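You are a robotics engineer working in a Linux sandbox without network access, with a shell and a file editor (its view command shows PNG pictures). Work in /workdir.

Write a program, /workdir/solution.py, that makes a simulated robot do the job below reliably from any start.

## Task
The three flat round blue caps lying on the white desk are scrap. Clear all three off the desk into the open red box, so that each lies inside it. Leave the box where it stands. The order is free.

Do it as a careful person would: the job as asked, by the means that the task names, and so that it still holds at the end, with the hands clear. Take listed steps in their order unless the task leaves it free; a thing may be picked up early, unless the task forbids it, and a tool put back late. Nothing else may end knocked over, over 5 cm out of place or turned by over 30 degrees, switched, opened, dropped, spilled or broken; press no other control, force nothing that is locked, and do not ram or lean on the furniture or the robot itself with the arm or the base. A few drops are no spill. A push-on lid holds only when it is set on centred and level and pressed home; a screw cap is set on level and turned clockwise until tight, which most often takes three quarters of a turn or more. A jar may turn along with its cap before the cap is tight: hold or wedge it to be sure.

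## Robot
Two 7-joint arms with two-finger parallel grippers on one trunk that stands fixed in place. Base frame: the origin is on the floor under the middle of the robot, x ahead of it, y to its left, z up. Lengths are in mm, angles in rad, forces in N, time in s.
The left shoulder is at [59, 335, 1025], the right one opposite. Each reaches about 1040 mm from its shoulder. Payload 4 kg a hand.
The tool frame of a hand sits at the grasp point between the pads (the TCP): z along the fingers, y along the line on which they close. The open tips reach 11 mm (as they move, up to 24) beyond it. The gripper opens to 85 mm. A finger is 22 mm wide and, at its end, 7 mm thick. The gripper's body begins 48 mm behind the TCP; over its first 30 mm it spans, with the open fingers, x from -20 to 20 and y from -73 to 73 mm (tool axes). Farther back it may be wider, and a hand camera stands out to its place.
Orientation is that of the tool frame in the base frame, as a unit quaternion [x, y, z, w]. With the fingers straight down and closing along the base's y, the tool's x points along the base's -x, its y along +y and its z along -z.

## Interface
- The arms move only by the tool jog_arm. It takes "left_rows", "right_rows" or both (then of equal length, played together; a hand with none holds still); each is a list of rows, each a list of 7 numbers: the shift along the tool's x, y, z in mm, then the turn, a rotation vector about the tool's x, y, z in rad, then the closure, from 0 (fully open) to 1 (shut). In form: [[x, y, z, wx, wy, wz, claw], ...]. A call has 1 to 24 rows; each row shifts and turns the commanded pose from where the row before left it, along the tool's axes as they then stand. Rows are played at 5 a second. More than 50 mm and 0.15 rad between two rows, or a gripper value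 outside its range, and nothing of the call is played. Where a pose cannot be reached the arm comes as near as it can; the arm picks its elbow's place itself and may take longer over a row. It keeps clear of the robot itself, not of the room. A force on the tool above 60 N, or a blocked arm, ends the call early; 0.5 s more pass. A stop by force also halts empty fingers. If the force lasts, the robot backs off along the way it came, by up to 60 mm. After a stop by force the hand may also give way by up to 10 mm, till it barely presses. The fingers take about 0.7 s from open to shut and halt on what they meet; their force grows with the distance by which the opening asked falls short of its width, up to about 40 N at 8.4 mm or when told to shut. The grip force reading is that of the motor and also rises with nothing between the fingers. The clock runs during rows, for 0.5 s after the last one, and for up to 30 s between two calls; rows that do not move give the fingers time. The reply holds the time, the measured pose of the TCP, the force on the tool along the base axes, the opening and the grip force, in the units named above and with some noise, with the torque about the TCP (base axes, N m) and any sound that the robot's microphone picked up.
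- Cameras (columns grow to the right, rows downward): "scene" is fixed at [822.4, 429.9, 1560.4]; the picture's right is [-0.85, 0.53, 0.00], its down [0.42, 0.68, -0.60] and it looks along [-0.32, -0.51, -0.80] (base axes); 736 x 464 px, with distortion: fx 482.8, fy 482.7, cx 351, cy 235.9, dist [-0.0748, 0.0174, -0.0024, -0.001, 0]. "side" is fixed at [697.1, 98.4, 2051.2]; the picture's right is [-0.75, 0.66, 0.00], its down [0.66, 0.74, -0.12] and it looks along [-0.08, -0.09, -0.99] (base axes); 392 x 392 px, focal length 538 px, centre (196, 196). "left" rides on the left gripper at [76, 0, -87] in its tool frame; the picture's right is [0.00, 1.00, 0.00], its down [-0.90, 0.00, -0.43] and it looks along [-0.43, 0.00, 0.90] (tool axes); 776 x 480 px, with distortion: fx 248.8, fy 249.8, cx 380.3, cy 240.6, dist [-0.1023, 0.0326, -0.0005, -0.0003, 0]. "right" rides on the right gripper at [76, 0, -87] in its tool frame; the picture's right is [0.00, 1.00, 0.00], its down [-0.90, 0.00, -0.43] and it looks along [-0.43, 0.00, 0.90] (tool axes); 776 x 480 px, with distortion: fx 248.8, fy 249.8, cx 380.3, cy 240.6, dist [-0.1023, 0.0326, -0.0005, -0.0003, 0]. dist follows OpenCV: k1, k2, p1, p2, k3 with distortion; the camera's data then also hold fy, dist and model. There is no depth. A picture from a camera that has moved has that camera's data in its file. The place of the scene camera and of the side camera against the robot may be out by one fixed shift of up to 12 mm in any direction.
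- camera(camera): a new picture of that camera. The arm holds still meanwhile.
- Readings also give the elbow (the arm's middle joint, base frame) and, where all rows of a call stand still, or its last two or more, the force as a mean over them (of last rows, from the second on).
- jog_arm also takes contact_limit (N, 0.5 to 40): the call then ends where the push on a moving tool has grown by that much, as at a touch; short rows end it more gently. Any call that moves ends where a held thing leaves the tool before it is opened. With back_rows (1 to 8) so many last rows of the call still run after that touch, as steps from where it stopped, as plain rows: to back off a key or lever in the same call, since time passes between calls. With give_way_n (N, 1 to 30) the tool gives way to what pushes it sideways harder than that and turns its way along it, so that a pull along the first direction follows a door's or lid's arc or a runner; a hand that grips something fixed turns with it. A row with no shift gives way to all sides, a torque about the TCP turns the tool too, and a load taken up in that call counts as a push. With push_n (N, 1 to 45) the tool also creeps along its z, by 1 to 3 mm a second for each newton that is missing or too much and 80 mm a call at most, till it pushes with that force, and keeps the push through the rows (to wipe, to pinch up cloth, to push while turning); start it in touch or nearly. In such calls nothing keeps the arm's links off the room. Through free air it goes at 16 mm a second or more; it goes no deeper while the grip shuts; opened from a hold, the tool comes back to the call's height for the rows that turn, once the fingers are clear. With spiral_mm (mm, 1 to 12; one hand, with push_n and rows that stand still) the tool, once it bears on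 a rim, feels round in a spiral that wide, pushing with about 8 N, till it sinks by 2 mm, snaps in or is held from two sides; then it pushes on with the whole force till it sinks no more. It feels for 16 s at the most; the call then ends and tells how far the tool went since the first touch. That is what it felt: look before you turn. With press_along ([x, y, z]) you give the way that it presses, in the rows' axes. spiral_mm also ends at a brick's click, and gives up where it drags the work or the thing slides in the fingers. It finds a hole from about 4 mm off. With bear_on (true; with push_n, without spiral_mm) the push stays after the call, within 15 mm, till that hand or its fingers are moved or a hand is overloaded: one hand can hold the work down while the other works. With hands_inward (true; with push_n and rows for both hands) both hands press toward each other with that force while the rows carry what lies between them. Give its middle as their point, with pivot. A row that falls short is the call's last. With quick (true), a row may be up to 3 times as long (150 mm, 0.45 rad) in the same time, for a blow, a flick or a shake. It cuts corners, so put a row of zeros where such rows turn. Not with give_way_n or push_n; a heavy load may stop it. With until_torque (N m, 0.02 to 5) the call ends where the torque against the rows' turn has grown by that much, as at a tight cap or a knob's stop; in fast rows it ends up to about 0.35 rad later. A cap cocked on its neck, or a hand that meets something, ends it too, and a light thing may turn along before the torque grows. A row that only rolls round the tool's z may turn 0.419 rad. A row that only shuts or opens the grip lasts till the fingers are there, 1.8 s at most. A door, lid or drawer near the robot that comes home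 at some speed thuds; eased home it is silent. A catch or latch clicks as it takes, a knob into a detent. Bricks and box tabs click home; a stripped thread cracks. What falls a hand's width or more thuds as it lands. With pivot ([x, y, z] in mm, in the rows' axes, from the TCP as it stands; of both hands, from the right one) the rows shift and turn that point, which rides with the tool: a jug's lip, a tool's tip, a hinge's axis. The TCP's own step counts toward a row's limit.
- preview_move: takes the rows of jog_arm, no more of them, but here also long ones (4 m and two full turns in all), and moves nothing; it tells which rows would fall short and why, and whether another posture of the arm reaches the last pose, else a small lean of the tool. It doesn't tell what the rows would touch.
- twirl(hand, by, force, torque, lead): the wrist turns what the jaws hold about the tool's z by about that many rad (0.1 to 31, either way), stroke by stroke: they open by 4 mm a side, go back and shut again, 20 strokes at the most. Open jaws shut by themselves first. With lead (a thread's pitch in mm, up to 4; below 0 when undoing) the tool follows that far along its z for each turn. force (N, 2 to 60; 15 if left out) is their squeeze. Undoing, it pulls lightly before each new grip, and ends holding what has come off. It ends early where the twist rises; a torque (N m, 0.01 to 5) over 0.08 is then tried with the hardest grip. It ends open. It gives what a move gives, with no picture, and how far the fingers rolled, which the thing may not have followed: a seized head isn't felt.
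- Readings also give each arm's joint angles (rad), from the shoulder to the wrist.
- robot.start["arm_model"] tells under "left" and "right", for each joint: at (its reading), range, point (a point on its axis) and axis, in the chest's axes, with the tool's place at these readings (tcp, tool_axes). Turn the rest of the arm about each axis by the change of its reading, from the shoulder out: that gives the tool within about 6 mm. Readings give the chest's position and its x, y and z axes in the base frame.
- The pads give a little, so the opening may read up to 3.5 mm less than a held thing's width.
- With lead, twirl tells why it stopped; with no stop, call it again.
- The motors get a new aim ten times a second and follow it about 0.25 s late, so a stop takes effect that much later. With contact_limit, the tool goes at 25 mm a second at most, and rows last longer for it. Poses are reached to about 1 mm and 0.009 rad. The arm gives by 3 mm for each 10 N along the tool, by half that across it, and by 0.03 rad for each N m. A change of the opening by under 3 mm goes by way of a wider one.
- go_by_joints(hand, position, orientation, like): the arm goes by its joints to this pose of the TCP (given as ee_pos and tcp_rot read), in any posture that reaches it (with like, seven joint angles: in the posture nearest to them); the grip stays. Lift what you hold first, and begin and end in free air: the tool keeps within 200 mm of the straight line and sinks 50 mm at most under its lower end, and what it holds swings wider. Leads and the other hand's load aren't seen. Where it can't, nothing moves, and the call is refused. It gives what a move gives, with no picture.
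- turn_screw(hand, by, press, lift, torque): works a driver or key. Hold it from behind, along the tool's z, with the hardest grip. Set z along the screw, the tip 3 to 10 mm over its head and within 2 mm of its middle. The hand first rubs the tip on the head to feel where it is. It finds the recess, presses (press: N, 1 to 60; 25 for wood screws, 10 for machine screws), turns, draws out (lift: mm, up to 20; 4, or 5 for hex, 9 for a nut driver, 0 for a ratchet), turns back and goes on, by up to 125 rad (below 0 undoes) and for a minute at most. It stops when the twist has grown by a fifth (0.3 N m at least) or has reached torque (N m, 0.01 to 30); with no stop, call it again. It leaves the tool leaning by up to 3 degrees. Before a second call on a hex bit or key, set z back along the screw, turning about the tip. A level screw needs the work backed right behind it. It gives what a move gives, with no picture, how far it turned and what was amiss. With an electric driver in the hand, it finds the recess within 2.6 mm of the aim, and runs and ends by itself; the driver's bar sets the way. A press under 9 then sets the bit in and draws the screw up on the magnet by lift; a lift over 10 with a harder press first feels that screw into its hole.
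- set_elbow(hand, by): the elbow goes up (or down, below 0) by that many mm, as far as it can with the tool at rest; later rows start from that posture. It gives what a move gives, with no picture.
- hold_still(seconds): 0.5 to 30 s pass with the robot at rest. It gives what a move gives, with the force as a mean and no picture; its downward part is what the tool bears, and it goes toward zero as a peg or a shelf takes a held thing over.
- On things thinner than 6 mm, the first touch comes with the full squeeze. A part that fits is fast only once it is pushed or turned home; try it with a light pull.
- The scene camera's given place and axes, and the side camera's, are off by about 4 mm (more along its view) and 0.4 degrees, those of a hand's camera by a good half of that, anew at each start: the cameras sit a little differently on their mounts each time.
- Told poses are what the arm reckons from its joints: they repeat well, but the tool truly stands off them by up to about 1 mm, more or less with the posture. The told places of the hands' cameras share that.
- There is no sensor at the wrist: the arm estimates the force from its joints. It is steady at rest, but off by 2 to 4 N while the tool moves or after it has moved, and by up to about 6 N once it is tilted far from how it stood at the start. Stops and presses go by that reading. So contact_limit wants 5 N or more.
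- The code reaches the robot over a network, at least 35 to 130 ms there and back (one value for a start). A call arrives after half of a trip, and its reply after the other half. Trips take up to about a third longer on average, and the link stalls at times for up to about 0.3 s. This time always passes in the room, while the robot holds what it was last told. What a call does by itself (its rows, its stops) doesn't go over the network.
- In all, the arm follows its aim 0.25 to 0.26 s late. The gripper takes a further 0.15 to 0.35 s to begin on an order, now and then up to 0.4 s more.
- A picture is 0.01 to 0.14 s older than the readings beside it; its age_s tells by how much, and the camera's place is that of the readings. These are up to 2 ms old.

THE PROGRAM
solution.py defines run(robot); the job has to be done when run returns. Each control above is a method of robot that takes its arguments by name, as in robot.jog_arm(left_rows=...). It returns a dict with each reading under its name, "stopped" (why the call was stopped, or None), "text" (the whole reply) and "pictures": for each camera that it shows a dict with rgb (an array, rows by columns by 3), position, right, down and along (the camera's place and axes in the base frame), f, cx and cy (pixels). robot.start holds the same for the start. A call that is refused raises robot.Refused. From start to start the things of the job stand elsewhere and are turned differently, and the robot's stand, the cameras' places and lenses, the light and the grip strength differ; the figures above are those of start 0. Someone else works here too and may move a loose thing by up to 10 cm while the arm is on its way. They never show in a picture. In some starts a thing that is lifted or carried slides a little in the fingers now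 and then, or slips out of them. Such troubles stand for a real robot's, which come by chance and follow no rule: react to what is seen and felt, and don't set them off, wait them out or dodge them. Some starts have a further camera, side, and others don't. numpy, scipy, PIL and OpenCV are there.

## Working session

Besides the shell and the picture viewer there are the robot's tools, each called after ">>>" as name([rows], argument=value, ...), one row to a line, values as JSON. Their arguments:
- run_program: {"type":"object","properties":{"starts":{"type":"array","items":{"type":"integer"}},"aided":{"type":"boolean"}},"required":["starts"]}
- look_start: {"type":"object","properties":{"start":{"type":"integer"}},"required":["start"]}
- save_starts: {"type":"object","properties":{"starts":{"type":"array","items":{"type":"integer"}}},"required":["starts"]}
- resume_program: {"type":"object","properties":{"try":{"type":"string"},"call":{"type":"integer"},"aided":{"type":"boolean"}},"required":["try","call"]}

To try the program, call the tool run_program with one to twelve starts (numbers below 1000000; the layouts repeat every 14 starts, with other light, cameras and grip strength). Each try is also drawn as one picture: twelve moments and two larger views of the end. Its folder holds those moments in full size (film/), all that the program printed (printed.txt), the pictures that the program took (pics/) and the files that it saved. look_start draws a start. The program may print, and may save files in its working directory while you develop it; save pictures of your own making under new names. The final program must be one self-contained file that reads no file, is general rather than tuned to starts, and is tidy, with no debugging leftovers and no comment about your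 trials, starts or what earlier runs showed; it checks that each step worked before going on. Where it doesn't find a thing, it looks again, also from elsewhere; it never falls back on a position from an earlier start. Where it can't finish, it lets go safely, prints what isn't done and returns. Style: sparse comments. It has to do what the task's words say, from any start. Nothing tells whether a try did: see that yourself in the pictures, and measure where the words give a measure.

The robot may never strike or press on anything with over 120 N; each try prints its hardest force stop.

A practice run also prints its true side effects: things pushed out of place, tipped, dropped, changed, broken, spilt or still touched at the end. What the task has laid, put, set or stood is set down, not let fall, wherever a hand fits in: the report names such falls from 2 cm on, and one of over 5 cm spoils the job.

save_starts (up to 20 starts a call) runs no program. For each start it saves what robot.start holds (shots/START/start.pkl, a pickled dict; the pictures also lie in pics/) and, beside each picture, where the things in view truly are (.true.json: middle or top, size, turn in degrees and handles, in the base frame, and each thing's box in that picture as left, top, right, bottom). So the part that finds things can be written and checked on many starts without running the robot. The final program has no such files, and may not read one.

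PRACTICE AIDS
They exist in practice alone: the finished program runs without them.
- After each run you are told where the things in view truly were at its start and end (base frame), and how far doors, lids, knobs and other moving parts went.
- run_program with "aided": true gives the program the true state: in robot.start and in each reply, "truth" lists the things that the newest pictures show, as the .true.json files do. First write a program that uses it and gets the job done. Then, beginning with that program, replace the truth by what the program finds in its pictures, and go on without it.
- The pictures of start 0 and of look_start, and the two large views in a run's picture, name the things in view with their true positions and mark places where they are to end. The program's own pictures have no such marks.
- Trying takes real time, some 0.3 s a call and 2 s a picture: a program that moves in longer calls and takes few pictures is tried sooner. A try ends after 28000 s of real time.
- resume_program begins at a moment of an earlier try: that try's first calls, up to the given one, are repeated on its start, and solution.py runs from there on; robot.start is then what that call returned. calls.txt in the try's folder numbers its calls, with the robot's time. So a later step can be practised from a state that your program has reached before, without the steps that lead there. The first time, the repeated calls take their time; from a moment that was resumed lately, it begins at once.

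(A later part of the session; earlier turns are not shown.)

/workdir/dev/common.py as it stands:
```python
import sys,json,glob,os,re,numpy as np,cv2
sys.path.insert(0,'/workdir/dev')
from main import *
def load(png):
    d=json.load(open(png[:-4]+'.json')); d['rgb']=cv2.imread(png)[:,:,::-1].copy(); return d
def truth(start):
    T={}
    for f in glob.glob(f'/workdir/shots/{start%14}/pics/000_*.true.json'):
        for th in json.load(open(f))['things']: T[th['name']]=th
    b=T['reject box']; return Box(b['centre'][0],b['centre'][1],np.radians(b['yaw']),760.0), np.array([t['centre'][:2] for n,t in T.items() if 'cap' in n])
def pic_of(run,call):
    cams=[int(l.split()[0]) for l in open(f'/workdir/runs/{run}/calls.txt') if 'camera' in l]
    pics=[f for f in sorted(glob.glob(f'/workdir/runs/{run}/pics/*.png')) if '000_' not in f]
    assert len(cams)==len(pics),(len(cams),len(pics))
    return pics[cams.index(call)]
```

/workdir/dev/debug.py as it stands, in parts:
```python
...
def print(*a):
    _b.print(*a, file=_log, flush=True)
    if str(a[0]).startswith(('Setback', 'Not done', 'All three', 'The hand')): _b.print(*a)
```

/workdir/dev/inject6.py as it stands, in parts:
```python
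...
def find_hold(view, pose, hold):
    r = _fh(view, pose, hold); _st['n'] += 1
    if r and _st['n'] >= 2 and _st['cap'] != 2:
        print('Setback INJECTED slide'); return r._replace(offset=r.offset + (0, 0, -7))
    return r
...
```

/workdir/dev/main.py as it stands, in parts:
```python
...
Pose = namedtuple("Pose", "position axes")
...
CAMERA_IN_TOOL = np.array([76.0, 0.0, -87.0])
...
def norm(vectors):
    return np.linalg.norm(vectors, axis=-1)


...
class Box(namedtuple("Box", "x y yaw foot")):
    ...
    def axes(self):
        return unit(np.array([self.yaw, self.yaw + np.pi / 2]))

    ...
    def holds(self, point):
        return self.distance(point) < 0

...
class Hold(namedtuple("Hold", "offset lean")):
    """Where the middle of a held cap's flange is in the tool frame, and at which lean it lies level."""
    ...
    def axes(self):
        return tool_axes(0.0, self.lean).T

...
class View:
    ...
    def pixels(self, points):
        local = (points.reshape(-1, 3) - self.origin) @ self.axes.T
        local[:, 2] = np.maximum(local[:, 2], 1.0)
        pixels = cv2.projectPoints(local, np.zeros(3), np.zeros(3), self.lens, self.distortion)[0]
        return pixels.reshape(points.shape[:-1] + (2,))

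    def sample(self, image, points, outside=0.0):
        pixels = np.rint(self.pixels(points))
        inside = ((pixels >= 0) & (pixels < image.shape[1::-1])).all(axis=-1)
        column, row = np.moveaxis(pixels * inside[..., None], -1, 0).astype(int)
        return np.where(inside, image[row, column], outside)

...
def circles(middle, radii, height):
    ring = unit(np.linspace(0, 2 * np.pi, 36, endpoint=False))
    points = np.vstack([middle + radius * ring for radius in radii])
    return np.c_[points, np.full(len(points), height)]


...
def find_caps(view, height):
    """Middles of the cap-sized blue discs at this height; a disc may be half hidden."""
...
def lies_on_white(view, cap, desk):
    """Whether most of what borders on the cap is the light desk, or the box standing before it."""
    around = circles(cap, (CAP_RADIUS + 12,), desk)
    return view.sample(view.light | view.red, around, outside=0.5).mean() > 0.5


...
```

>>> run_program(starts=[7012,7013,51234,90017,123466,240001,333344,481203,555566,612350,777784,904411])

```text
start 7012: the program ran to its end; ended at 122 s after 87 calls; force stops 0; side effects: none; picture: runs/020_start7012/film.png
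truly, at the start (base frame, mm): dispensed cylinder cap middle [619.0, -89.0, 764.0], turned -64.0 degrees; reject box middle [704.0, 137.0, 787.0], turned -90.0 degrees; stray cylinder cap middle [547.0, 105.0, 764.0], turned 16.0 degrees; cylinder cap middle [706.0, -17.0, 764.0], turned -44.0 degrees
truly, at the end (base frame, mm): dispensed cylinder cap middle [725.0, 135.0, 768.0], turned -27.0 degrees; reject box middle [704.0, 137.0, 787.0], turned -90.0 degrees; stray cylinder cap middle [691.0, 109.0, 768.0], turned 40.0 degrees; cylinder cap middle [690.0, 165.0, 768.0], turned -7.0 degrees; emergency stop middle [444.0, 698.0, 888.0], slid to 0.0 (shut 0.0, open 7.0); air shut-off valve middle [359.0, 712.0, 934.0], turned to 90.0 degrees (shut 0.0, open 90.0)
truly, parts that move: emergency stop slides from 0 (shut) to 7 (open) mm: 0 at the start, 0 to 0 on the way, 0 at the end; air shut-off valve turns from 0 (shut) to 90 (open) degrees: 90 at the start, 90 to 90 on the way, 90 at the end; pressure knob turns from -90 (shut) to 90 (open) degrees: 90 at the start, 90 to 90 on the way, 90 at the end; cap pusher slides from 0 (shut) to 80 (open) mm: 0 at the start, 0 to 0 on the way, 0 at the end
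All three caps lie in the box.

start 7013: the program ran to its end; ended at 129 s after 90 calls; force stops 0; side effects: none; picture: runs/020_start7013/film.png
truly, at the start (base frame, mm): dispensed cylinder cap middle [682.0, -144.0, 764.0], turned 129.0 degrees; reject box middle [726.0, -23.0, 787.0], turned -97.0 degrees; stray cylinder cap middle [622.0, 118.0, 764.0], turned 124.0 degrees; cylinder cap middle [611.0, -206.0, 764.0], turned -135.0 degrees
truly, at the end (base frame, mm): dispensed cylinder cap middle [710.0, -28.0, 768.0], turned 65.0 degrees; reject box middle [726.0, -23.0, 787.0], turned -97.0 degrees; stray cylinder cap middle [748.0, -4.0, 768.0], turned 76.0 degrees; cylinder cap middle [742.0, -59.0, 768.0], turned -90.0 degrees; air shut-off valve middle [409.0, 662.0, 934.0], turned to 90.0 degrees (shut 0.0, open 90.0); pressure knob middle [342.0, 661.0, 934.0], turned to 90.0 degrees (shut -90.0, open 90.0); emergency stop middle [494.0, 648.0, 888.0], slid to 0.0 (shut 0.0, open 7.0); stopper switch middle [494.0, 704.0, 870.0], turned to 0.0 degrees (shut 0.0, open 60.0); belt selector middle [565.0, 701.0, 870.0], turned to 0.0 degrees (shut -50.0, open 50.0)
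truly, parts that move: air shut-off valve turns from 0 (shut) to 90 (open) degrees: 90 at the start, 90 to 90 on the way, 90 at the end; pressure knob turns from -90 (shut) to 90 (open) degrees: 90 at the start, 90 to 90 on the way, 90 at the end; emergency stop slides from 0 (shut) to 7 (open) mm: 0 at the start, 0 to 0 on the way, 0 at the end; stopper switch turns from 0 (shut) to 60 (open) degrees: 0 at the start, 0 to 0 on the way, 0 at the end; belt selector turns from -50 (shut) to 50 (open) degrees: 0 at the start, 0 to 0 on the way, 0 at the end
All three caps lie in the box.

start 51234: the program ran to its end; ended at 136 s after 100 calls; force stops 0; side effects: none; picture: runs/020_start51234/film.png
truly, at the start (base frame, mm): dispensed cylinder cap middle [593.0, -100.0, 764.0], turned -174.0 degrees; reject box middle [720.0, 0.0, 787.0], turned -90.0 degrees; stray cylinder cap middle [532.0, 172.0, 764.0], turned -178.0 degrees; cylinder cap middle [523.0, -12.0, 764.0], turned 121.0 degrees
truly, at the end (base frame, mm): dispensed cylinder cap middle [741.0, -34.0, 768.0], turned 167.0 degrees; reject box middle [720.0, 0.0, 787.0], turned -90.0 degrees; stray cylinder cap middle [707.0, -2.0, 768.0], turned 136.0 degrees; cylinder cap middle [741.0, 34.0, 768.0], turned 100.0 degrees; emergency stop middle [444.0, 698.0, 888.0], slid to 0.0 (shut 0.0, open 7.0); air shut-off valve middle [359.0, 712.0, 934.0], turned to 90.0 degrees (shut 0.0, open 90.0); pressure knob middle [292.0, 711.0, 934.0], turned to 90.0 degrees (shut -90.0, open 90.0)
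truly, parts that move: emergency stop slides from 0 (shut) to 7 (open) mm: 0 at the start, 0 to 0 on the way, 0 at the end; air shut-off valve turns from 0 (shut) to 90 (open) degrees: 90 at the start, 90 to 90 on the way, 90 at the end; pressure knob turns from -90 (shut) to 90 (open) degrees: 90 at the start, 90 to 90 on the way, 90 at the end; enter key slides from 0 (shut) to 2 (open) mm: -0 at the start, -0 to -0 on the way, -0 at the end
Setback: the cap is no longer where it was seen
All three caps lie in the box.

start 90017: the program ran to its end; ended at 129 s after 97 calls; force stops 0; side effects: none; picture: runs/020_start90017/film.png
truly, at the start (base frame, mm): dispensed cylinder cap middle [582.0, -45.0, 764.0], turned 98.0 degrees; reject box middle [720.0, 50.0, 787.0], turned -90.0 degrees; stray cylinder cap middle [559.0, 181.0, 764.0], turned -72.0 degrees; cylinder cap middle [621.0, 172.0, 764.0], turned 8.0 degrees
truly, at the end (base frame, mm): dispensed cylinder cap middle [739.0, 46.0, 768.0], turned 147.0 degrees; reject box middle [720.0, 50.0, 787.0], turned -90.0 degrees; stray cylinder cap middle [706.0, 17.0, 768.0], turned -55.0 degrees; cylinder cap middle [708.0, 75.0, 768.0], turned 22.0 degrees
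truly, parts that move: emergency stop slides from 0 (shut) to 7 (open) mm: 0 at the start, 0 to 0 on the way, 0 at the end; air shut-off valve turns from 0 (shut) to 90 (open) degrees: 90 at the start, 90 to 90 on the way, 90 at the end
Setback: the cap is no longer where it was seen
All three caps lie in the box.

start 123466: the program ran to its end; ended at 134 s after 91 calls; force stops 0; side effects: none; picture: runs/020_start123466/film.png
truly, at the start (base frame, mm): dispensed cylinder cap middle [631.0, -82.0, 764.0], turned 123.0 degrees; reject box middle [770.0, 50.0, 787.0], turned -90.0 degrees; stray cylinder cap middle [742.0, 164.0, 764.0], turned 68.0 degrees; cylinder cap middle [776.0, -93.0, 764.0], turned -140.0 degrees
truly, at the end (base frame, mm): dispensed cylinder cap middle [764.0, 47.0, 768.0], turned 168.0 degrees; reject box middle [770.0, 50.0, 787.0], turned -90.0 degrees; stray cylinder cap middle [791.0, 15.0, 768.0], turned 145.0 degrees; cylinder cap middle [787.0, 83.0, 768.0], turned -174.0 degrees
truly, parts that move: laptop lid turns from 0 (shut) to 130 (open) degrees: 112 at the start, 112 to 112 on the way, 112 at the end; enter key slides from 0 (shut) to 2 (open) mm: -0 at the start, -0 to -0 on the way, -0 at the end
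All three caps lie in the box.

start 240001: the program ran to its end; ended at 120 s after 88 calls; force stops 0; side effects: none; picture: runs/020_start240001/film.png
truly, at the start (base frame, mm): dispensed cylinder cap middle [682.0, -144.0, 764.0], turned 129.0 degrees; reject box middle [726.0, -23.0, 787.0], turned -97.0 degrees; stray cylinder cap middle [622.0, 118.0, 764.0], turned 124.0 degrees; cylinder cap middle [611.0, -206.0, 764.0], turned -135.0 degrees
truly, at the end (base frame, mm): dispensed cylinder cap middle [711.0, -27.0, 768.0], turned 66.0 degrees; reject box middle [726.0, -23.0, 787.0], turned -97.0 degrees; stray cylinder cap middle [741.0, -63.0, 768.0], turned 72.0 degrees; cylinder cap middle [747.0, 1.0, 768.0], turned -140.0 degrees; air shut-off valve middle [409.0, 662.0, 934.0], turned to 90.0 degrees (shut 0.0, open 90.0); pressure knob middle [342.0, 661.0, 934.0], turned to 90.0 degrees (shut -90.0, open 90.0); emergency stop middle [494.0, 648.0, 888.0], slid to 0.0 (shut 0.0, open 7.0); stopper switch middle [494.0, 704.0, 870.0], turned to 0.0 degrees (shut 0.0, open 60.0); belt selector middle [565.0, 701.0, 870.0], turned to 0.0 degrees (shut -50.0, open 50.0)
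truly, parts that move: air shut-off valve turns from 0 (shut) to 90 (open) degrees: 90 at the start, 90 to 90 on the way, 90 at the end; pressure knob turns from -90 (shut) to 90 (open) degrees: 90 at the start, 90 to 90 on the way, 90 at the end; emergency stop slides from 0 (shut) to 7 (open) mm: 0 at the start, 0 to 0 on the way, 0 at the end; stopper switch turns from 0 (shut) to 60 (open) degrees: 0 at the start, 0 to 0 on the way, 0 at the end; belt selector turns from -50 (shut) to 50 (open) degrees: 0 at the start, 0 to 0 on the way, 0 at the end
All three caps lie in the box.

start 333344: the program ran to its end; ended at 149 s after 99 calls; force stops 0; side effects: none; picture: runs/020_start333344/film.png
truly, at the start (base frame, mm): dispensed cylinder cap middle [729.0, 87.0, 764.0], turned 25.0 degrees; reject box middle [588.0, -48.0, 787.0], turned 0.0 degrees; stray cylinder cap middle [675.0, -160.0, 764.0], turned -24.0 degrees; cylinder cap middle [525.0, -142.0, 764.0], turned 49.0 degrees
truly, at the end (base frame, mm): dispensed cylinder cap middle [589.0, -31.0, 768.0], turned -45.0 degrees; reject box middle [588.0, -48.0, 787.0], turned 0.0 degrees; stray cylinder cap middle [559.0, -65.0, 768.0], turned 121.0 degrees; cylinder cap middle [626.0, -65.0, 768.0], turned 76.0 degrees; air shut-off valve middle [359.0, 662.0, 934.0], turned to 90.0 degrees (shut 0.0, open 90.0); emergency stop middle [444.0, 648.0, 888.0], slid to 0.0 (shut 0.0, open 7.0); pressure knob middle [292.0, 661.0, 934.0], turned to 90.0 degrees (shut -90.0, open 90.0); stopper switch middle [444.0, 704.0, 870.0], turned to 0.0 degrees (shut 0.0, open 60.0); belt selector middle [515.0, 701.0, 870.0], turned to 0.0 degrees (shut -50.0, open 50.0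); main switch middle [648.0, 650.0, 869.0], turned to 90.0 degrees (shut 0.0, open 90.0); reset key middle [584.0, 695.0, 865.0], slid to -0.0 (shut 0.0, open 3.0)
truly, parts that move: air shut-off valve turns from 0 (shut) to 90 (open) degrees: 90 at the start, 90 to 90 on the way, 90 at the end; emergency stop slides from 0 (shut) to 7 (open) mm: 0 at the start, 0 to 0 on the way, 0 at the end; pressure knob turns from -90 (shut) to 90 (open) degrees: 90 at the start, 90 to 90 on the way, 90 at the end; stopper switch turns from 0 (shut) to 60 (open) degrees: 0 at the start, 0 to 0 on the way, 0 at the end; belt selector turns from -50 (shut) to 50 (open) degrees: 0 at the start, 0 to 0 on the way, 0 at the end; main switch turns from 0 (shut) to 90 (open) degrees: 90 at the start, 90 to 90 on the way, 90 at the end; reset key slides from 0 (shut) to 3 (open) mm: -0 at the start, -0 to -0 on the way, -0 at the end; cap pusher slides from 0 (shut) to 80 (open) mm: 0 at the start, 0 to 0 on the way, 0 at the end
Setback: the cap is no longer where it was seen
All three caps lie in the box.

start 481203: the program ran to its end; ended at 119 s after 87 calls; force stops 0; side effects: none; picture: runs/020_start481203/film.png
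truly, at the start (base frame, mm): dispensed cylinder cap middle [624.0, -195.0, 764.0], turned -139.0 degrees; reject box middle [663.0, -67.0, 787.0], turned 86.0 degrees; stray cylinder cap middle [521.0, 124.0, 764.0], turned 44.0 degrees; cylinder cap middle [528.0, -74.0, 764.0], turned 55.0 degrees
truly, at the end (base frame, mm): dispensed cylinder cap middle [682.0, -67.0, 768.0], turned 174.0 degrees; reject box middle [663.0, -67.0, 787.0], turned 86.0 degrees; stray cylinder cap middle [647.0, -94.0, 768.0], turned -5.0 degrees; cylinder cap middle [651.0, -36.0, 768.0], turned 22.0 degrees; air shut-off valve middle [359.0, 662.0, 934.0], turned to 90.0 degrees (shut 0.0, open 90.0); emergency stop middle [444.0, 648.0, 888.0], slid to 0.0 (shut 0.0, open 7.0); pressure knob middle [292.0, 661.0, 934.0], turned to 90.0 degrees (shut -90.0, open 90.0); stopper switch middle [444.0, 704.0, 870.0], turned to 0.0 degrees (shut 0.0, open 60.0); belt selector middle [515.0, 701.0, 870.0], turned to 0.0 degrees (shut -50.0, open 50.0); main switch middle [648.0, 650.0, 869.0], turned to 90.0 degrees (shut 0.0, open 90.0); reset key middle [584.0, 695.0, 865.0], slid to -0.0 (shut 0.0, open 3.0)
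truly, parts that move: air shut-off valve turns from 0 (shut) to 90 (open) degrees: 90 at the start, 90 to 90 on the way, 90 at the end; emergency stop slides from 0 (shut) to 7 (open) mm: 0 at the start, 0 to 0 on the way, 0 at the end; pressure knob turns from -90 (shut) to 90 (open) degrees: 90 at the start, 90 to 90 on the way, 90 at the end; stopper switch turns from 0 (shut) to 60 (open) degrees: 0 at the start, 0 to 0 on the way, 0 at the end; belt selector turns from -50 (shut) to 50 (open) degrees: 0 at the start, 0 to 0 on the way, 0 at the end; main switch turns from 0 (shut) to 90 (open) degrees: 90 at the start, 90 to 90 on the way, 90 at the end; reset key slides from 0 (shut) to 3 (open) mm: -0 at the start, -0 to -0 on the way, -0 at the end; enter key slides from 0 (shut) to 2 (open) mm: -0 at the start, -0 to -0 on the way, -0 at the end
All three caps lie in the box.

start 555566: the program ran to its end; ended at 139 s after 89 calls; force stops 0; side effects: none; picture: runs/020_start555566/film.png
truly, at the start (base frame, mm): dispensed cylinder cap middle [729.0, 87.0, 764.0], turned 25.0 degrees; reject box middle [588.0, -48.0, 787.0], turned 0.0 degrees; stray cylinder cap middle [675.0, -160.0, 764.0], turned -24.0 degrees; cylinder cap middle [525.0, -142.0, 764.0], turned 49.0 degrees
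truly, at the end (base frame, mm): dispensed cylinder cap middle [589.0, -32.0, 768.0], turned -44.0 degrees; reject box middle [588.0, -48.0, 787.0], turned 0.0 degrees; stray cylinder cap middle [557.0, -64.0, 768.0], turned 91.0 degrees; cylinder cap middle [623.0, -64.0, 768.0], turned 79.0 degrees; air shut-off valve middle [359.0, 662.0, 934.0], turned to 90.0 degrees (shut 0.0, open 90.0); emergency stop middle [444.0, 648.0, 888.0], slid to 0.0 (shut 0.0, open 7.0); pressure knob middle [292.0, 661.0, 934.0], turned to 90.0 degrees (shut -90.0, open 90.0); stopper switch middle [444.0, 704.0, 870.0], turned to 0.0 degrees (shut 0.0, open 60.0); belt selector middle [515.0, 701.0, 870.0], turned to 0.0 degrees (shut -50.0, open 50.0); main switch middle [648.0, 650.0, 869.0], turned to 90.0 degrees (shut 0.0, open 90.0); reset key middle [584.0, 695.0, 865.0], slid to -0.0 (shut 0.0, open 3.0)
truly, parts that move: air shut-off valve turns from 0 (shut) to 90 (open) degrees: 90 at the start, 90 to 90 on the way, 90 at the end; emergency stop slides from 0 (shut) to 7 (open) mm: 0 at the start, 0 to 0 on the way, 0 at the end; pressure knob turns from -90 (shut) to 90 (open) degrees: 90 at the start, 90 to 90 on the way, 90 at the end; stopper switch turns from 0 (shut) to 60 (open) degrees: 0 at the start, 0 to 0 on the way, 0 at the end; belt selector turns from -50 (shut) to 50 (open) degrees: 0 at the start, 0 to 0 on the way, 0 at the end; main switch turns from 0 (shut) to 90 (open) degrees: 90 at the start, 90 to 90 on the way, 90 at the end; reset key slides from 0 (shut) to 3 (open) mm: -0 at the start, -0 to -0 on the way, -0 at the end; cap pusher slides from 0 (shut) to 80 (open) mm: 0 at the start, 0 to 0 on the way, 0 at the end
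All three caps lie in the box.

start 612350: the program ran to its end; ended at 192 s after 116 calls; force stops 0; side effects: none; picture: runs/020_start612350/film.png
truly, at the start (base frame, mm): dispensed cylinder cap middle [729.0, 87.0, 764.0], turned 25.0 degrees; reject box middle [588.0, -48.0, 787.0], turned 0.0 degrees; stray cylinder cap middle [675.0, -160.0, 764.0], turned -24.0 degrees; cylinder cap middle [525.0, -142.0, 764.0], turned 49.0 degrees; air shut-off valve middle [359.0, 662.0, 934.0], turned to 90.0 degrees (shut 0.0, open 90.0); pressure knob middle [292.0, 661.0, 934.0], turned to 90.0 degrees (shut -90.0, open 90.0); emergency stop middle [444.0, 648.0, 888.0], slid to 0.0 (shut 0.0, open 7.0); stopper switch middle [444.0, 704.0, 870.0], turned to 0.0 degrees (shut 0.0, open 60.0); belt selector middle [515.0, 701.0, 870.0], turned to 0.0 degrees (shut -50.0, open 50.0); reset key middle [584.0, 695.0, 865.0], slid to -0.0 (shut 0.0, open 3.0); cleaning brush middle [470.0, 775.0, 817.0], turned 180.0 degrees; spring feed key middle [622.0, 695.0, 865.0], slid to -0.0 (shut 0.0, open 3.0); main switch middle [648.0, 650.0, 869.0], turned to 90.0 degrees (shut 0.0, open 90.0); cap feed key middle [660.0, 695.0, 865.0], slid to -0.0 (shut 0.0, open 3.0); test key middle [560.0, 844.0, 845.0], slid to -0.0 (shut 0.0, open 3.0)
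truly, at the end (base frame, mm): dispensed cylinder cap middle [587.0, -32.0, 768.0], turned -45.0 degrees; reject box middle [588.0, -48.0, 787.0], turned 0.0 degrees; stray cylinder cap middle [549.0, -64.0, 768.0], turned -80.0 degrees; cylinder cap middle [624.0, -63.0, 768.0], turned 78.0 degrees; air shut-off valve middle [359.0, 662.0, 934.0], turned to 90.0 degrees (shut 0.0, open 90.0); emergency stop middle [444.0, 648.0, 888.0], slid to 0.0 (shut 0.0, open 7.0); pressure knob middle [292.0, 661.0, 934.0], turned to 90.0 degrees (shut -90.0, open 90.0); stopper switch middle [444.0, 704.0, 870.0], turned to 0.0 degrees (shut 0.0, open 60.0); belt selector middle [515.0, 701.0, 870.0], turned to 0.0 degrees (shut -50.0, open 50.0); main switch middle [648.0, 650.0, 869.0], turned to 90.0 degrees (shut 0.0, open 90.0); reset key middle [584.0, 695.0, 865.0], slid to -0.0 (shut 0.0, open 3.0)
truly, parts that move: air shut-off valve turns from 0 (shut) to 90 (open) degrees: 90 at the start, 90 to 90 on the way, 90 at the end; pressure knob turns from -90 (shut) to 90 (open) degrees: 90 at the start, 90 to 90 on the way, 90 at the end; emergency stop slides from 0 (shut) to 7 (open) mm: 0 at the start, 0 to 0 on the way, 0 at the end; stopper switch turns from 0 (shut) to 60 (open) degrees: 0 at the start, 0 to 0 on the way, 0 at the end; belt selector turns from -50 (shut) to 50 (open) degrees: 0 at the start, 0 to 0 on the way, 0 at the end; reset key slides from 0 (shut) to 3 (open) mm: -0 at the start, -0 to -0 on the way, -0 at the end; spring feed key slides from 0 (shut) to 3 (open) mm: -0 at the start, -0 to -0 on the way, -0 at the end; main switch turns from 0 (shut) to 90 (open) degrees: 90 at the start, 90 to 90 on the way, 90 at the end
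Setback: the cap cannot be brought low enough in the box with this grip
All three caps lie in the box.

start 777784: the program ran to its end; ended at 132 s after 90 calls; force stops 0; side effects: none; picture: runs/020_start777784/film.png
truly, at the start (base frame, mm): dispensed cylinder cap middle [631.0, -82.0, 764.0], turned 123.0 degrees; reject box middle [770.0, 50.0, 787.0], turned -90.0 degrees; stray cylinder cap middle [742.0, 164.0, 764.0], turned 68.0 degrees; cylinder cap middle [776.0, -93.0, 764.0], turned -140.0 degrees
truly, at the end (base frame, mm): dispensed cylinder cap middle [791.0, 19.0, 768.0], turned 156.0 degrees; reject box middle [770.0, 50.0, 787.0], turned -90.0 degrees; stray cylinder cap middle [757.0, 53.0, 768.0], turned 152.0 degrees; cylinder cap middle [791.0, 82.0, 768.0], turned 174.0 degrees
truly, parts that move: air shut-off valve turns from 0 (shut) to 90 (open) degrees: 90 at the start, 90 to 90 on the way, 90 at the end; pressure knob turns from -90 (shut) to 90 (open) degrees: 90 at the start, 90 to 90 on the way, 90 at the end; emergency stop slides from 0 (shut) to 7 (open) mm: 0 at the start, 0 to 0 on the way, 0 at the end; enter key slides from 0 (shut) to 2 (open) mm: -0 at the start, -0 to -0 on the way, -0 at the end; laptop lid turns from 0 (shut) to 130 (open) degrees: 112 at the start, 112 to 112 on the way, 112 at the end
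All three caps lie in the box.

start 904411: the program ran to its end; ended at 120 s after 88 calls; force stops 0; side effects: none; picture: runs/020_start904411/film.png
truly, at the start (base frame, mm): dispensed cylinder cap middle [582.0, -45.0, 764.0], turned 98.0 degrees; reject box middle [720.0, 50.0, 787.0], turned -90.0 degrees; stray cylinder cap middle [559.0, 181.0, 764.0], turned -72.0 degrees; cylinder cap middle [621.0, 172.0, 764.0], turned 8.0 degrees
truly, at the end (base frame, mm): dispensed cylinder cap middle [704.0, 46.0, 768.0], turned 122.0 degrees; reject box middle [720.0, 50.0, 787.0], turned -90.0 degrees; stray cylinder cap middle [739.0, 15.0, 768.0], turned -56.0 degrees; cylinder cap middle [742.0, 84.0, 768.0], turned 32.0 degrees; emergency stop middle [444.0, 748.0, 888.0], slid to 0.0 (shut 0.0, open 7.0); air shut-off valve middle [359.0, 762.0, 934.0], turned to 90.0 degrees (shut 0.0, open 90.0)
truly, parts that move: emergency stop slides from 0 (shut) to 7 (open) mm: 0 at the start, 0 to 0 on the way, 0 at the end; air shut-off valve turns from 0 (shut) to 90 (open) degrees: 90 at the start, 90 to 90 on the way, 90 at the end
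All three caps lie in the box.
```

>>> run_program(starts=[280001,420002,560003,700005,840006,980007,140010])

```text
start 280001: the program ran to its end; ended at 130 s after 90 calls; force stops 0; side effects: none; picture: runs/021_start280001/film.png
truly, at the start (base frame, mm): dispensed cylinder cap middle [731.0, -139.0, 764.0], turned -63.0 degrees; reject box middle [667.0, 51.0, 787.0], turned 94.0 degrees; stray cylinder cap middle [529.0, 61.0, 764.0], turned 85.0 degrees; cylinder cap middle [610.0, -182.0, 764.0], turned 25.0 degrees
truly, at the end (base frame, mm): dispensed cylinder cap middle [650.0, 77.0, 768.0], turned -75.0 degrees; reject box middle [667.0, 51.0, 787.0], turned 94.0 degrees; stray cylinder cap middle [688.0, 48.0, 768.0], turned 50.0 degrees; cylinder cap middle [652.0, 18.0, 768.0], turned 81.0 degrees; emergency stop middle [444.0, 698.0, 888.0], slid to 0.0 (shut 0.0, open 7.0); air shut-off valve middle [358.0, 712.0, 934.0], turned to 90.0 degrees (shut 0.0, open 90.0); pressure knob middle [291.0, 711.0, 934.0], turned to 90.0 degrees (shut -90.0, open 90.0)
truly, parts that move: emergency stop slides from 0 (shut) to 7 (open) mm: 0 at the start, 0 to 0 on the way, 0 at the end; air shut-off valve turns from 0 (shut) to 90 (open) degrees: 90 at the start, 90 to 90 on the way, 90 at the end; pressure knob turns from -90 (shut) to 90 (open) degrees: 90 at the start, 90 to 90 on the way, 90 at the end; laptop lid turns from 0 (shut) to 130 (open) degrees: 112 at the start, 112 to 112 on the way, 112 at the end; enter key slides from 0 (shut) to 2 (open) mm: -0 at the start, -0 to -0 on the way, -0 at the end
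All three caps lie in the box.

start 420002: the program ran to its end; ended at 123 s after 89 calls; force stops 0; side effects: none; picture: runs/021_start420002/film.png
truly, at the start (base frame, mm): dispensed cylinder cap middle [521.0, -118.0, 764.0], turned 83.0 degrees; reject box middle [720.0, 0.0, 787.0], turned -90.0 degrees; stray cylinder cap middle [635.0, 142.0, 764.0], turned -104.0 degrees; cylinder cap middle [713.0, -154.0, 764.0], turned -7.0 degrees
truly, at the end (base frame, mm): dispensed cylinder cap middle [741.0, -27.0, 768.0], turned 55.0 degrees; reject box middle [720.0, 0.0, 787.0], turned -90.0 degrees; stray cylinder cap middle [741.0, 31.0, 768.0], turned -144.0 degrees; cylinder cap middle [705.0, 7.0, 768.0], turned -8.0 degrees; emergency stop middle [444.0, 698.0, 888.0], slid to 0.0 (shut 0.0, open 7.0); air shut-off valve middle [359.0, 712.0, 934.0], turned to 90.0 degrees (shut 0.0, open 90.0); pressure knob middle [292.0, 711.0, 934.0], turned to 90.0 degrees (shut -90.0, open 90.0)
truly, parts that move: emergency stop slides from 0 (shut) to 7 (open) mm: 0 at the start, 0 to 0 on the way, 0 at the end; air shut-off valve turns from 0 (shut) to 90 (open) degrees: 90 at the start, 90 to 90 on the way, 90 at the end; pressure knob turns from -90 (shut) to 90 (open) degrees: 90 at the start, 90 to 90 on the way, 90 at the end; enter key slides from 0 (shut) to 2 (open) mm: -0 at the start, -0 to -0 on the way, -0 at the end
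All three caps lie in the box.

start 560003: the program ran to its end; ended at 123 s after 87 calls; force stops 0; side effects: none; picture: runs/021_start560003/film.png
truly, at the start (base frame, mm): dispensed cylinder cap middle [644.0, 120.0, 764.0], turned -110.0 degrees; reject box middle [748.0, -78.0, 787.0], turned 78.0 degrees; stray cylinder cap middle [576.0, -36.0, 764.0], turned -54.0 degrees; cylinder cap middle [591.0, -165.0, 764.0], turned 117.0 degrees
truly, at the end (base frame, mm): dispensed cylinder cap middle [760.0, -113.0, 768.0], turned -163.0 degrees; reject box middle [748.0, -78.0, 787.0], turned 78.0 degrees; stray cylinder cap middle [733.0, -80.0, 768.0], turned -95.0 degrees; cylinder cap middle [774.0, -55.0, 768.0], turned 88.0 degrees; air shut-off valve middle [409.0, 712.0, 934.0], turned to 90.0 degrees (shut 0.0, open 90.0); pressure knob middle [342.0, 711.0, 934.0], turned to 90.0 degrees (shut -90.0, open 90.0); emergency stop middle [494.0, 698.0, 888.0], slid to 0.0 (shut 0.0, open 7.0)
truly, parts that move: air shut-off valve turns from 0 (shut) to 90 (open) degrees: 90 at the start, 90 to 90 on the way, 90 at the end; pressure knob turns from -90 (shut) to 90 (open) degrees: 90 at the start, 90 to 90 on the way, 90 at the end; emergency stop slides from 0 (shut) to 7 (open) mm: 0 at the start, 0 to 0 on the way, 0 at the end; laptop lid turns from 0 (shut) to 130 (open) degrees: 112 at the start, 112 to 112 on the way, 112 at the end; enter key slides from 0 (shut) to 2 (open) mm: -0 at the start, -0 to -0 on the way, -0 at the end
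All three caps lie in the box.

start 700005: the program ran to its end; ended at 135 s after 101 calls; force stops 0; side effects: none; picture: runs/021_start700005/film.png
truly, at the start (base frame, mm): dispensed cylinder cap middle [690.0, 156.0, 764.0], turned -117.0 degrees; reject box middle [700.0, -53.0, 787.0], turned 95.0 degrees; stray cylinder cap middle [545.0, -65.0, 764.0], turned -146.0 degrees; cylinder cap middle [522.0, 31.0, 764.0], turned 135.0 degrees; network cable middle [810.0, 65.0, 750.0]
truly, at the end (base frame, mm): dispensed cylinder cap middle [723.0, -82.0, 768.0], turned -95.0 degrees; reject box middle [700.0, -53.0, 787.0], turned 95.0 degrees; stray cylinder cap middle [686.0, -62.0, 768.0], turned -141.0 degrees; cylinder cap middle [713.0, -27.0, 768.0], turned 113.0 degrees
truly, parts that move: emergency stop slides from 0 (shut) to 7 (open) mm: 0 at the start, 0 to 0 on the way, 0 at the end; enter key slides from 0 (shut) to 2 (open) mm: -0 at the start, -0 to -0 on the way, -0 at the end
Setback: the cap is no longer where it was seen
All three caps lie in the box.

start 840006: the program ran to its end; ended at 127 s after 89 calls; force stops 0; side effects: none; picture: runs/021_start840006/film.png
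truly, at the start (base frame, mm): dispensed cylinder cap middle [670.0, -121.0, 764.0], turned -139.0 degrees; reject box middle [770.0, 50.0, 787.0], turned -90.0 degrees; stray cylinder cap middle [641.0, 123.0, 764.0], turned 104.0 degrees; cylinder cap middle [571.0, 154.0, 764.0], turned 142.0 degrees
truly, at the end (base frame, mm): dispensed cylinder cap middle [761.0, 52.0, 768.0], turned -102.0 degrees; reject box middle [770.0, 50.0, 787.0], turned -90.0 degrees; stray cylinder cap middle [791.0, 16.0, 768.0], turned 122.0 degrees; cylinder cap middle [791.0, 80.0, 768.0], turned 115.0 degrees
truly, parts that move: enter key slides from 0 (shut) to 2 (open) mm: -0 at the start, -0 to -0 on the way, -0 at the end
All three caps lie in the box.

start 980007: the program ran to its end; ended at 128 s after 89 calls; force stops 0; side effects: none; picture: runs/021_start980007/film.png
truly, at the start (base frame, mm): dispensed cylinder cap middle [707.0, 125.0, 764.0], turned -163.0 degrees; reject box middle [690.0, 9.0, 787.0], turned 91.0 degrees; stray cylinder cap middle [527.0, 126.0, 764.0], turned 41.0 degrees; cylinder cap middle [605.0, -163.0, 764.0], turned -67.0 degrees
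truly, at the end (base frame, mm): dispensed cylinder cap middle [674.0, 8.0, 768.0], turned -75.0 degrees; reject box middle [690.0, 9.0, 787.0], turned 91.0 degrees; stray cylinder cap middle [709.0, -22.0, 768.0], turned 65.0 degrees; cylinder cap middle [707.0, 40.0, 768.0], turned -23.0 degrees
truly, parts that move: emergency stop slides from 0 (shut) to 7 (open) mm: 0 at the start, 0 to 0 on the way, 0 at the end; enter key slides from 0 (shut) to 2 (open) mm: -0 at the start, -0 to -0 on the way, -0 at the end
All three caps lie in the box.

start 140010: the program ran to its end; ended at 127 s after 87 calls; force stops 0; side effects: none; picture: runs/021_start140010/film.png
truly, at the start (base frame, mm): dispensed cylinder cap middle [528.0, 7.0, 764.0], turned 110.0 degrees; reject box middle [679.0, 46.0, 787.0], turned -48.0 degrees; stray cylinder cap middle [588.0, 208.0, 764.0], turned 92.0 degrees; cylinder cap middle [542.0, -133.0, 764.0], turned -118.0 degrees
truly, at the end (base frame, mm): dispensed cylinder cap middle [647.0, 57.0, 768.0], turned -171.0 degrees; reject box middle [679.0, 46.0, 787.0], turned -48.0 degrees; stray cylinder cap middle [687.0, 14.0, 768.0], turned 145.0 degrees; cylinder cap middle [693.0, 58.0, 768.0], turned -34.0 degrees; emergency stop middle [444.0, 748.0, 888.0], slid to 0.0 (shut 0.0, open 7.0)
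truly, parts that move: emergency stop slides from 0 (shut) to 7 (open) mm: 0 at the start, 0 to 0 on the way, 0 at the end; enter key slides from 0 (shut) to 2 (open) mm: -0 at the start, -0 to -0 on the way, -0 at the end
All three caps lie in the box.
```

```bash
cd /workdir && cat > dev/holds.py <<'E'
import sys; sys.path.insert(0,'/workdir/dev')
from common import *
A=np.array([[0,1,0],[-0.9026,0,-0.4305],[-0.4305,0,0.9026]])
for run in sys.argv[1:]:
    out=[];hold=None
    for f in sorted(glob.glob(f'/workdir/runs/{run}/pics/*t.png')):
        if '000_' in f: continue
        v=View(load(f)); R=v.axes.T@A; u,_,vt=np.linalg.svd(R); R=u@vt
        pose=Pose(v.origin-R@CAMERA_IN_TOOL,R)
        h=find_hold(v,pose,hold or Hold(np.array([0,0,16.]),0.0)) if pose.position[2]>830 else None
        if pose.position[2]>830:
            if h is None and hold is not None: out.append('|')
            hold=h
        if h: out.append(f'{os.path.basename(f)[:3]}:{h.offset[2]:.0f}')
    print(run[4:],' '.join(out))
E
python3 dev/holds.py $(cd runs; ls -d 020_*)
```

```text
start123466 032:19 034:20 036:20 | 064:23 067:21 069:21 | 094:21 096:21 099:22 |
start240001 030:19 032:17 034:18 | 059:13 061:14 064:12 | 088:19 091:19 093:17 |
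start333344 031:20 034:19 036:21 | 074:24 077:23 079:26 | 104:23 106:21 108:24 |
start481203 028:22 031:21 033:23 | 058:19 061:22 063:22 | 088:21 091:23 093:23 |
start51234 030:14 032:16 034:17 | 072:13 075:16 077:16 | 103:16 105:17 108:15 |
start555566 030:20 033:19 036:20 | 063:20 066:18 068:20 | 093:21 095:19 098:21 |
start612350 033:20 035:19 038:20 | 066:14 068:3 071:-3 | 096:18 098:15 101:18 | 126:22 128:21 131:21 |
start7012 028:22 031:22 033:23 | 058:23 061:22 063:22 | 088:21 091:21 093:21 |
start7013 033:18 036:18 | 060:17 063:18 065:16 | 092:27 094:26 097:26 |
start777784 030:21 033:21 035:21 | 062:23 064:21 067:23 | 091:22 093:22 096:20 |
start90017 039:26 042:26 044:26 | 069:26 072:26 074:25 | 099:25 101:25 104:26 |
start904411 028:22 031:22 033:21 | 059:22 061:22 063:22 | 088:21 090:17 093:15 |
```

```bash
cd /workdir && python3 dev/holds.py $(cd runs; ls -d 021_*); python3 - <<'E'
import sys; sys.path.insert(0,'/workdir/dev')
from common import *
for run in ('020_start51234','020_start90017','020_start333344','021_start700005'):
    b,caps=truth(int(run.split('start')[1]))
    print(run)
    for f in sorted(glob.glob(f'runs/{run}/pics/*scene.png'))[1:4]:
        c=[x for x in find_caps(View(load(f)),766.) if not b.holds(x)]
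        print('  ',os.path.basename(f),[round(float(norm(caps-x).min())) for x in c])
tiles=[]
for run in sorted(glob.glob('runs/02[01]_*')):
    im=cv2.imread(run+'/film.png')[400:600,960:1280].copy()
    cv2.putText(im,run.split('start')[1],(200,190),0,0.6,(0,255,255),2); tiles.append(im)
tiles.append(np.zeros_like(tiles[0]))
cv2.imwrite('dev/m.png',np.vstack([np.hstack(tiles[i:i+5]) for i in range(0,20,5)]))
E
cmp dev/main.py solution.py && cmp solution.py runs/021_start140010/solution.py && cmp solution.py runs/020_start7012/solution.py && echo same
```

```text
start140010 029:23 032:24 034:25 | 059:22 061:24 064:25 | 089:24 091:25 094:25 |
start280001 033:23 035:25 037:26 | 062:24 064:26 067:25 | 093:19 095:19 098:19 |
start420002 032:17 034:17 036:16 | 061:14 064:17 066:16 | 091:19 093:18 096:20 |
start560003 028:19 031:21 033:22 | 058:20 061:22 063:19 | 088:24 091:23 093:21 |
start700005 033:22 035:23 038:21 | 075:19 077:20 079:19 | 104:16 106:20 108:18 |
start840006 030:18 033:20 035:22 | 062:21 064:21 067:19 | 091:23 094:24 096:25 |
start980007 032:15 034:15 036:15 | 061:13 064:14 066:14 | 091:15 094:16 096:15 |
020_start51234
   007_scene.png [5, 7, 6]
   013_scene.png [5, 7, 6]
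   044_scene.png [7, 6]
020_start90017
   007_scene.png [15, 16, 16]
   013_scene.png [15, 16, 16]
   024_scene.png [15, 16, 89]
020_start333344
   007_scene.png [540, 6, 6, 6]
   014_scene.png [541, 6, 6, 6]
   046_scene.png [541, 6, 6]
021_start700005
   007_scene.png [4, 8, 8]
   013_scene.png [4, 7, 8]
   047_scene.png [7, 8]
same
```

View /workdir/dev/m.png

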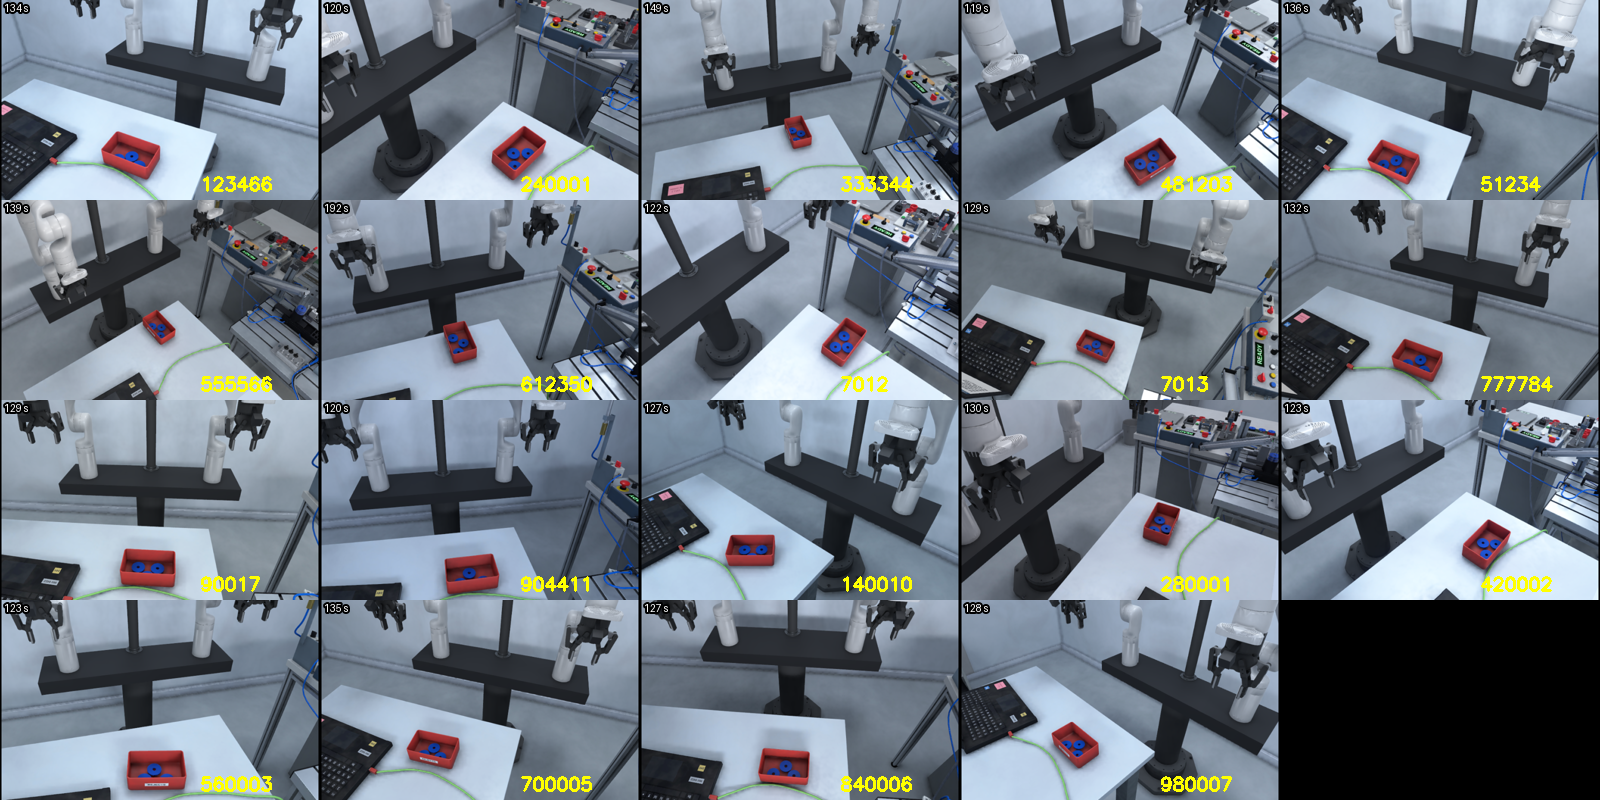

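```bash
cd /workdir && python3 - <<'E'
import sys; sys.path.insert(0,'/workdir/dev')
from common import *
for run in ('020_start333344','020_start51234','021_start700005'):
    b,caps=truth(int(run.split('start')[1]))
    print(run)
    for f in sorted(glob.glob(f'runs/{run}/pics/*scene.png'))[2:6]:
        v=View(load(f))
        c=[x for x in find_caps(v,766.) if not b.holds(x)]
        print('  ',os.path.basename(f),[(np.round(x).tolist(),round(float(norm(caps-x).min())),round(float(norm(x-b.middle))),bool(lies_on_white(v,x,760.))) for x in c])
f='runs/020_start333344/pics/014_scene.png'; v=View(load(f)); im=cv2.imread(f)
for x in find_caps(v,766.):
    p=v.pixels(np.array([[*x,766.]]))[0].astype(int); cv2.circle(im,tuple(map(int,p)),18,(0,255,255),1)
cv2.imwrite('dev/m.png',cv2.resize(im,None,fx=1.5,fy=1.5))
E
```

```text
020_start333344
   014_scene.png [([902.0, 599.0], 541, 720, False), ([676.0, -166.0], 6, 147, True), ([730.0, 81.0], 6, 192, True), ([526.0, -148.0], 6, 118, True)]
   046_scene.png [([902.0, 599.0], 541, 719, False), ([676.0, -166.0], 6, 147, True), ([525.0, -148.0], 6, 118, True)]
   059_scene.png [([902.0, 599.0], 541, 719, False), ([591.0, -155.0], 68, 107, True), ([526.0, -148.0], 6, 118, True)]
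   089_scene.png [([902.0, 599.0], 540, 719, False), ([526.0, -148.0], 6, 118, True)]
020_start51234
   013_scene.png [([531.0, 167.0], 5, 253, True), ([593.0, -107.0], 7, 166, True), ([522.0, -18.0], 6, 199, True)]
   044_scene.png [([593.0, -107.0], 7, 166, True), ([522.0, -18.0], 6, 199, True)]
   056_scene.png [([522.0, -18.0], 6, 199, True), ([578.0, -195.0], 97, 242, False)]
   087_scene.png [([578.0, -196.0], 97, 242, False)]
021_start700005
   013_scene.png [([687.0, 153.0], 4, 207, True), ([515.0, 28.0], 7, 202, True), ([538.0, -69.0], 8, 162, True)]
   047_scene.png [([515.0, 28.0], 7, 202, True), ([538.0, -69.0], 8, 162, True)]
   060_scene.png [([515.0, 28.0], 7, 202, True), ([606.0, -70.0], 61, 96, True)]
   089_scene.png [([515.0, 28.0], 7, 202, True)]
```

View /workdir/dev/m.png

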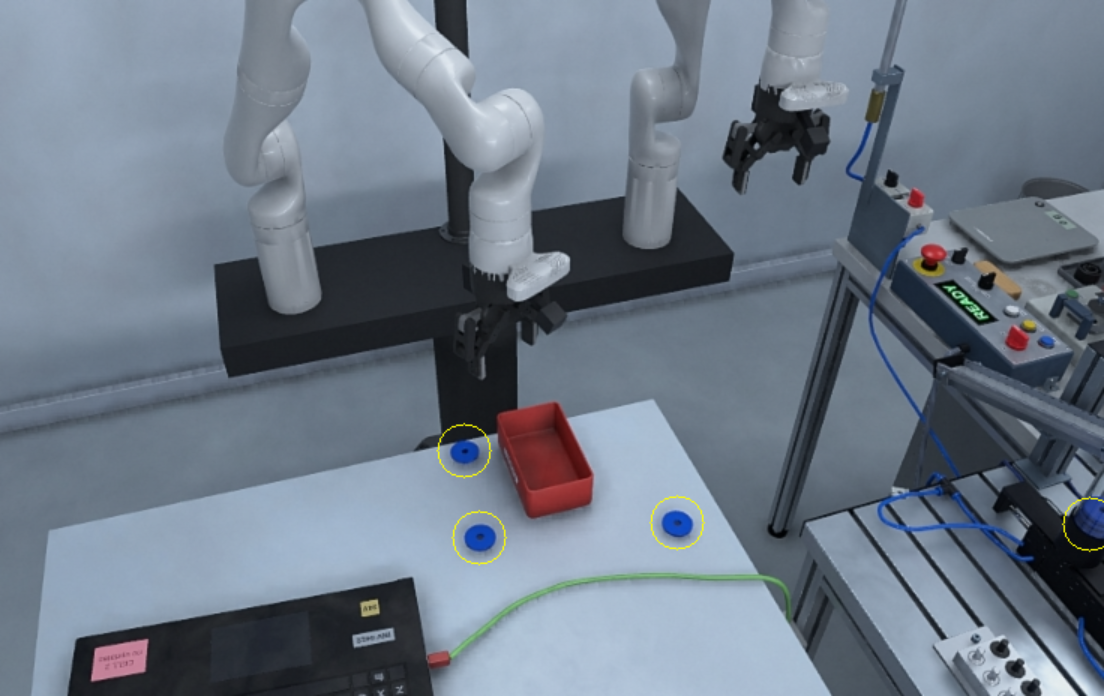

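```bash
cd /workdir && python3 - <<'E'
import sys; sys.path.insert(0,'/workdir/dev')
from common import *
f='runs/020_start51234/pics/056_scene.png'; v=View(load(f)); im=cv2.imread(f)
cap=np.array([578.,-195.]); pts=circles(cap,(32,),760.)
print('light',v.sample(v.light,pts).mean(),'dark',v.sample(v.dark,pts).mean(),'blue',v.sample(v.blue,pts).mean())
px=np.rint(v.pixels(pts)).astype(int); print(v.rgb[px[::6,1],px[::6,0]].round(), np.percentile(v.rgb.mean(2),95))
m=np.dstack([v.light*200,v.light*200,v.light*200+v.red*200]).astype(np.uint8)
for p in px: cv2.circle(im,tuple(map(int,p)),0,(0,255,255),1)
cv2.imwrite('dev/m.png',np.hstack([im,m]))
E
ls runs/020_start51234/pics/*.png | sed 's/.*\///' | tr '\n' ' '
```

```text
light 0.5 dark 0.5 blue 0.0
[[175. 201. 232.]
 [175. 201. 231.]
 [ 68.  74.  86.]
 [ 64.  71.  81.]
 [ 48.  57.  78.]
 [174. 200. 232.]] 220.81834
000_left.png 000_right.png 000_scene.png 000_side.png 007_scene.png 008_side.png 010_right.png 012_right.png 013_scene.png 015_right.png 017_right.png 020_right.png 025_right.png 030_right.png 032_right.png 034_right.png 038_right.png 043_right.png 044_scene.png 046_right.png 049_right.png 051_right.png 055_right.png 056_scene.png 057_side.png 059_right.png 061_right.png 064_right.png 068_right.png 072_right.png 075_right.png 077_right.png 081_right.png 086_right.png 087_scene.png 088_side.png 090_right.png 092_right.png 095_right.png 098_right.png 103_right.png 105_right.png 108_right.png 111_right.png 116_right.png 117_scene.png 
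```

View /workdir/dev/m.png

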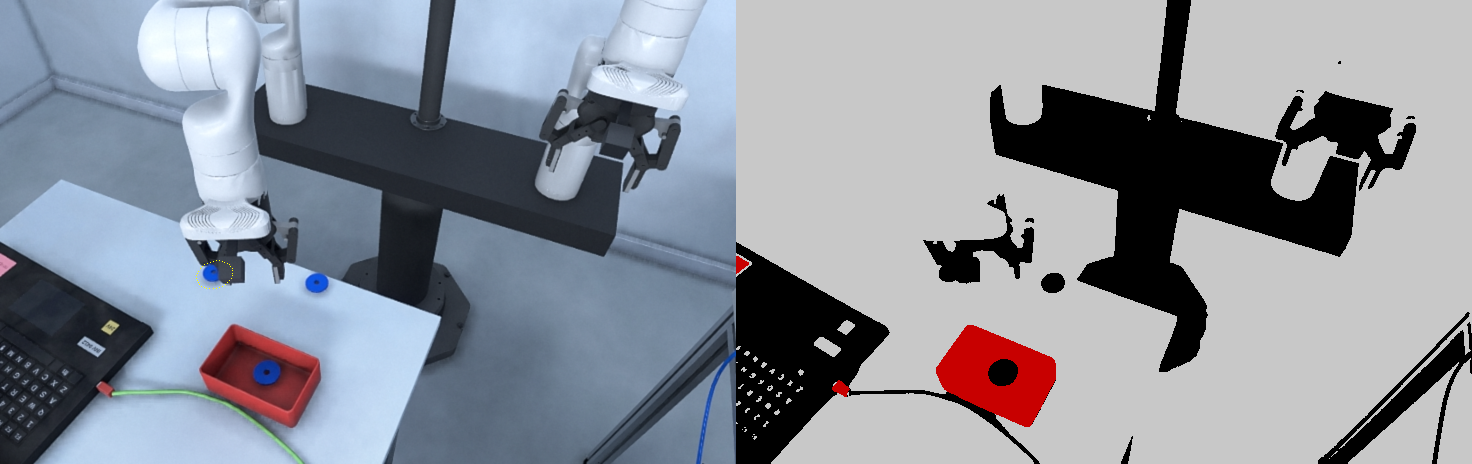

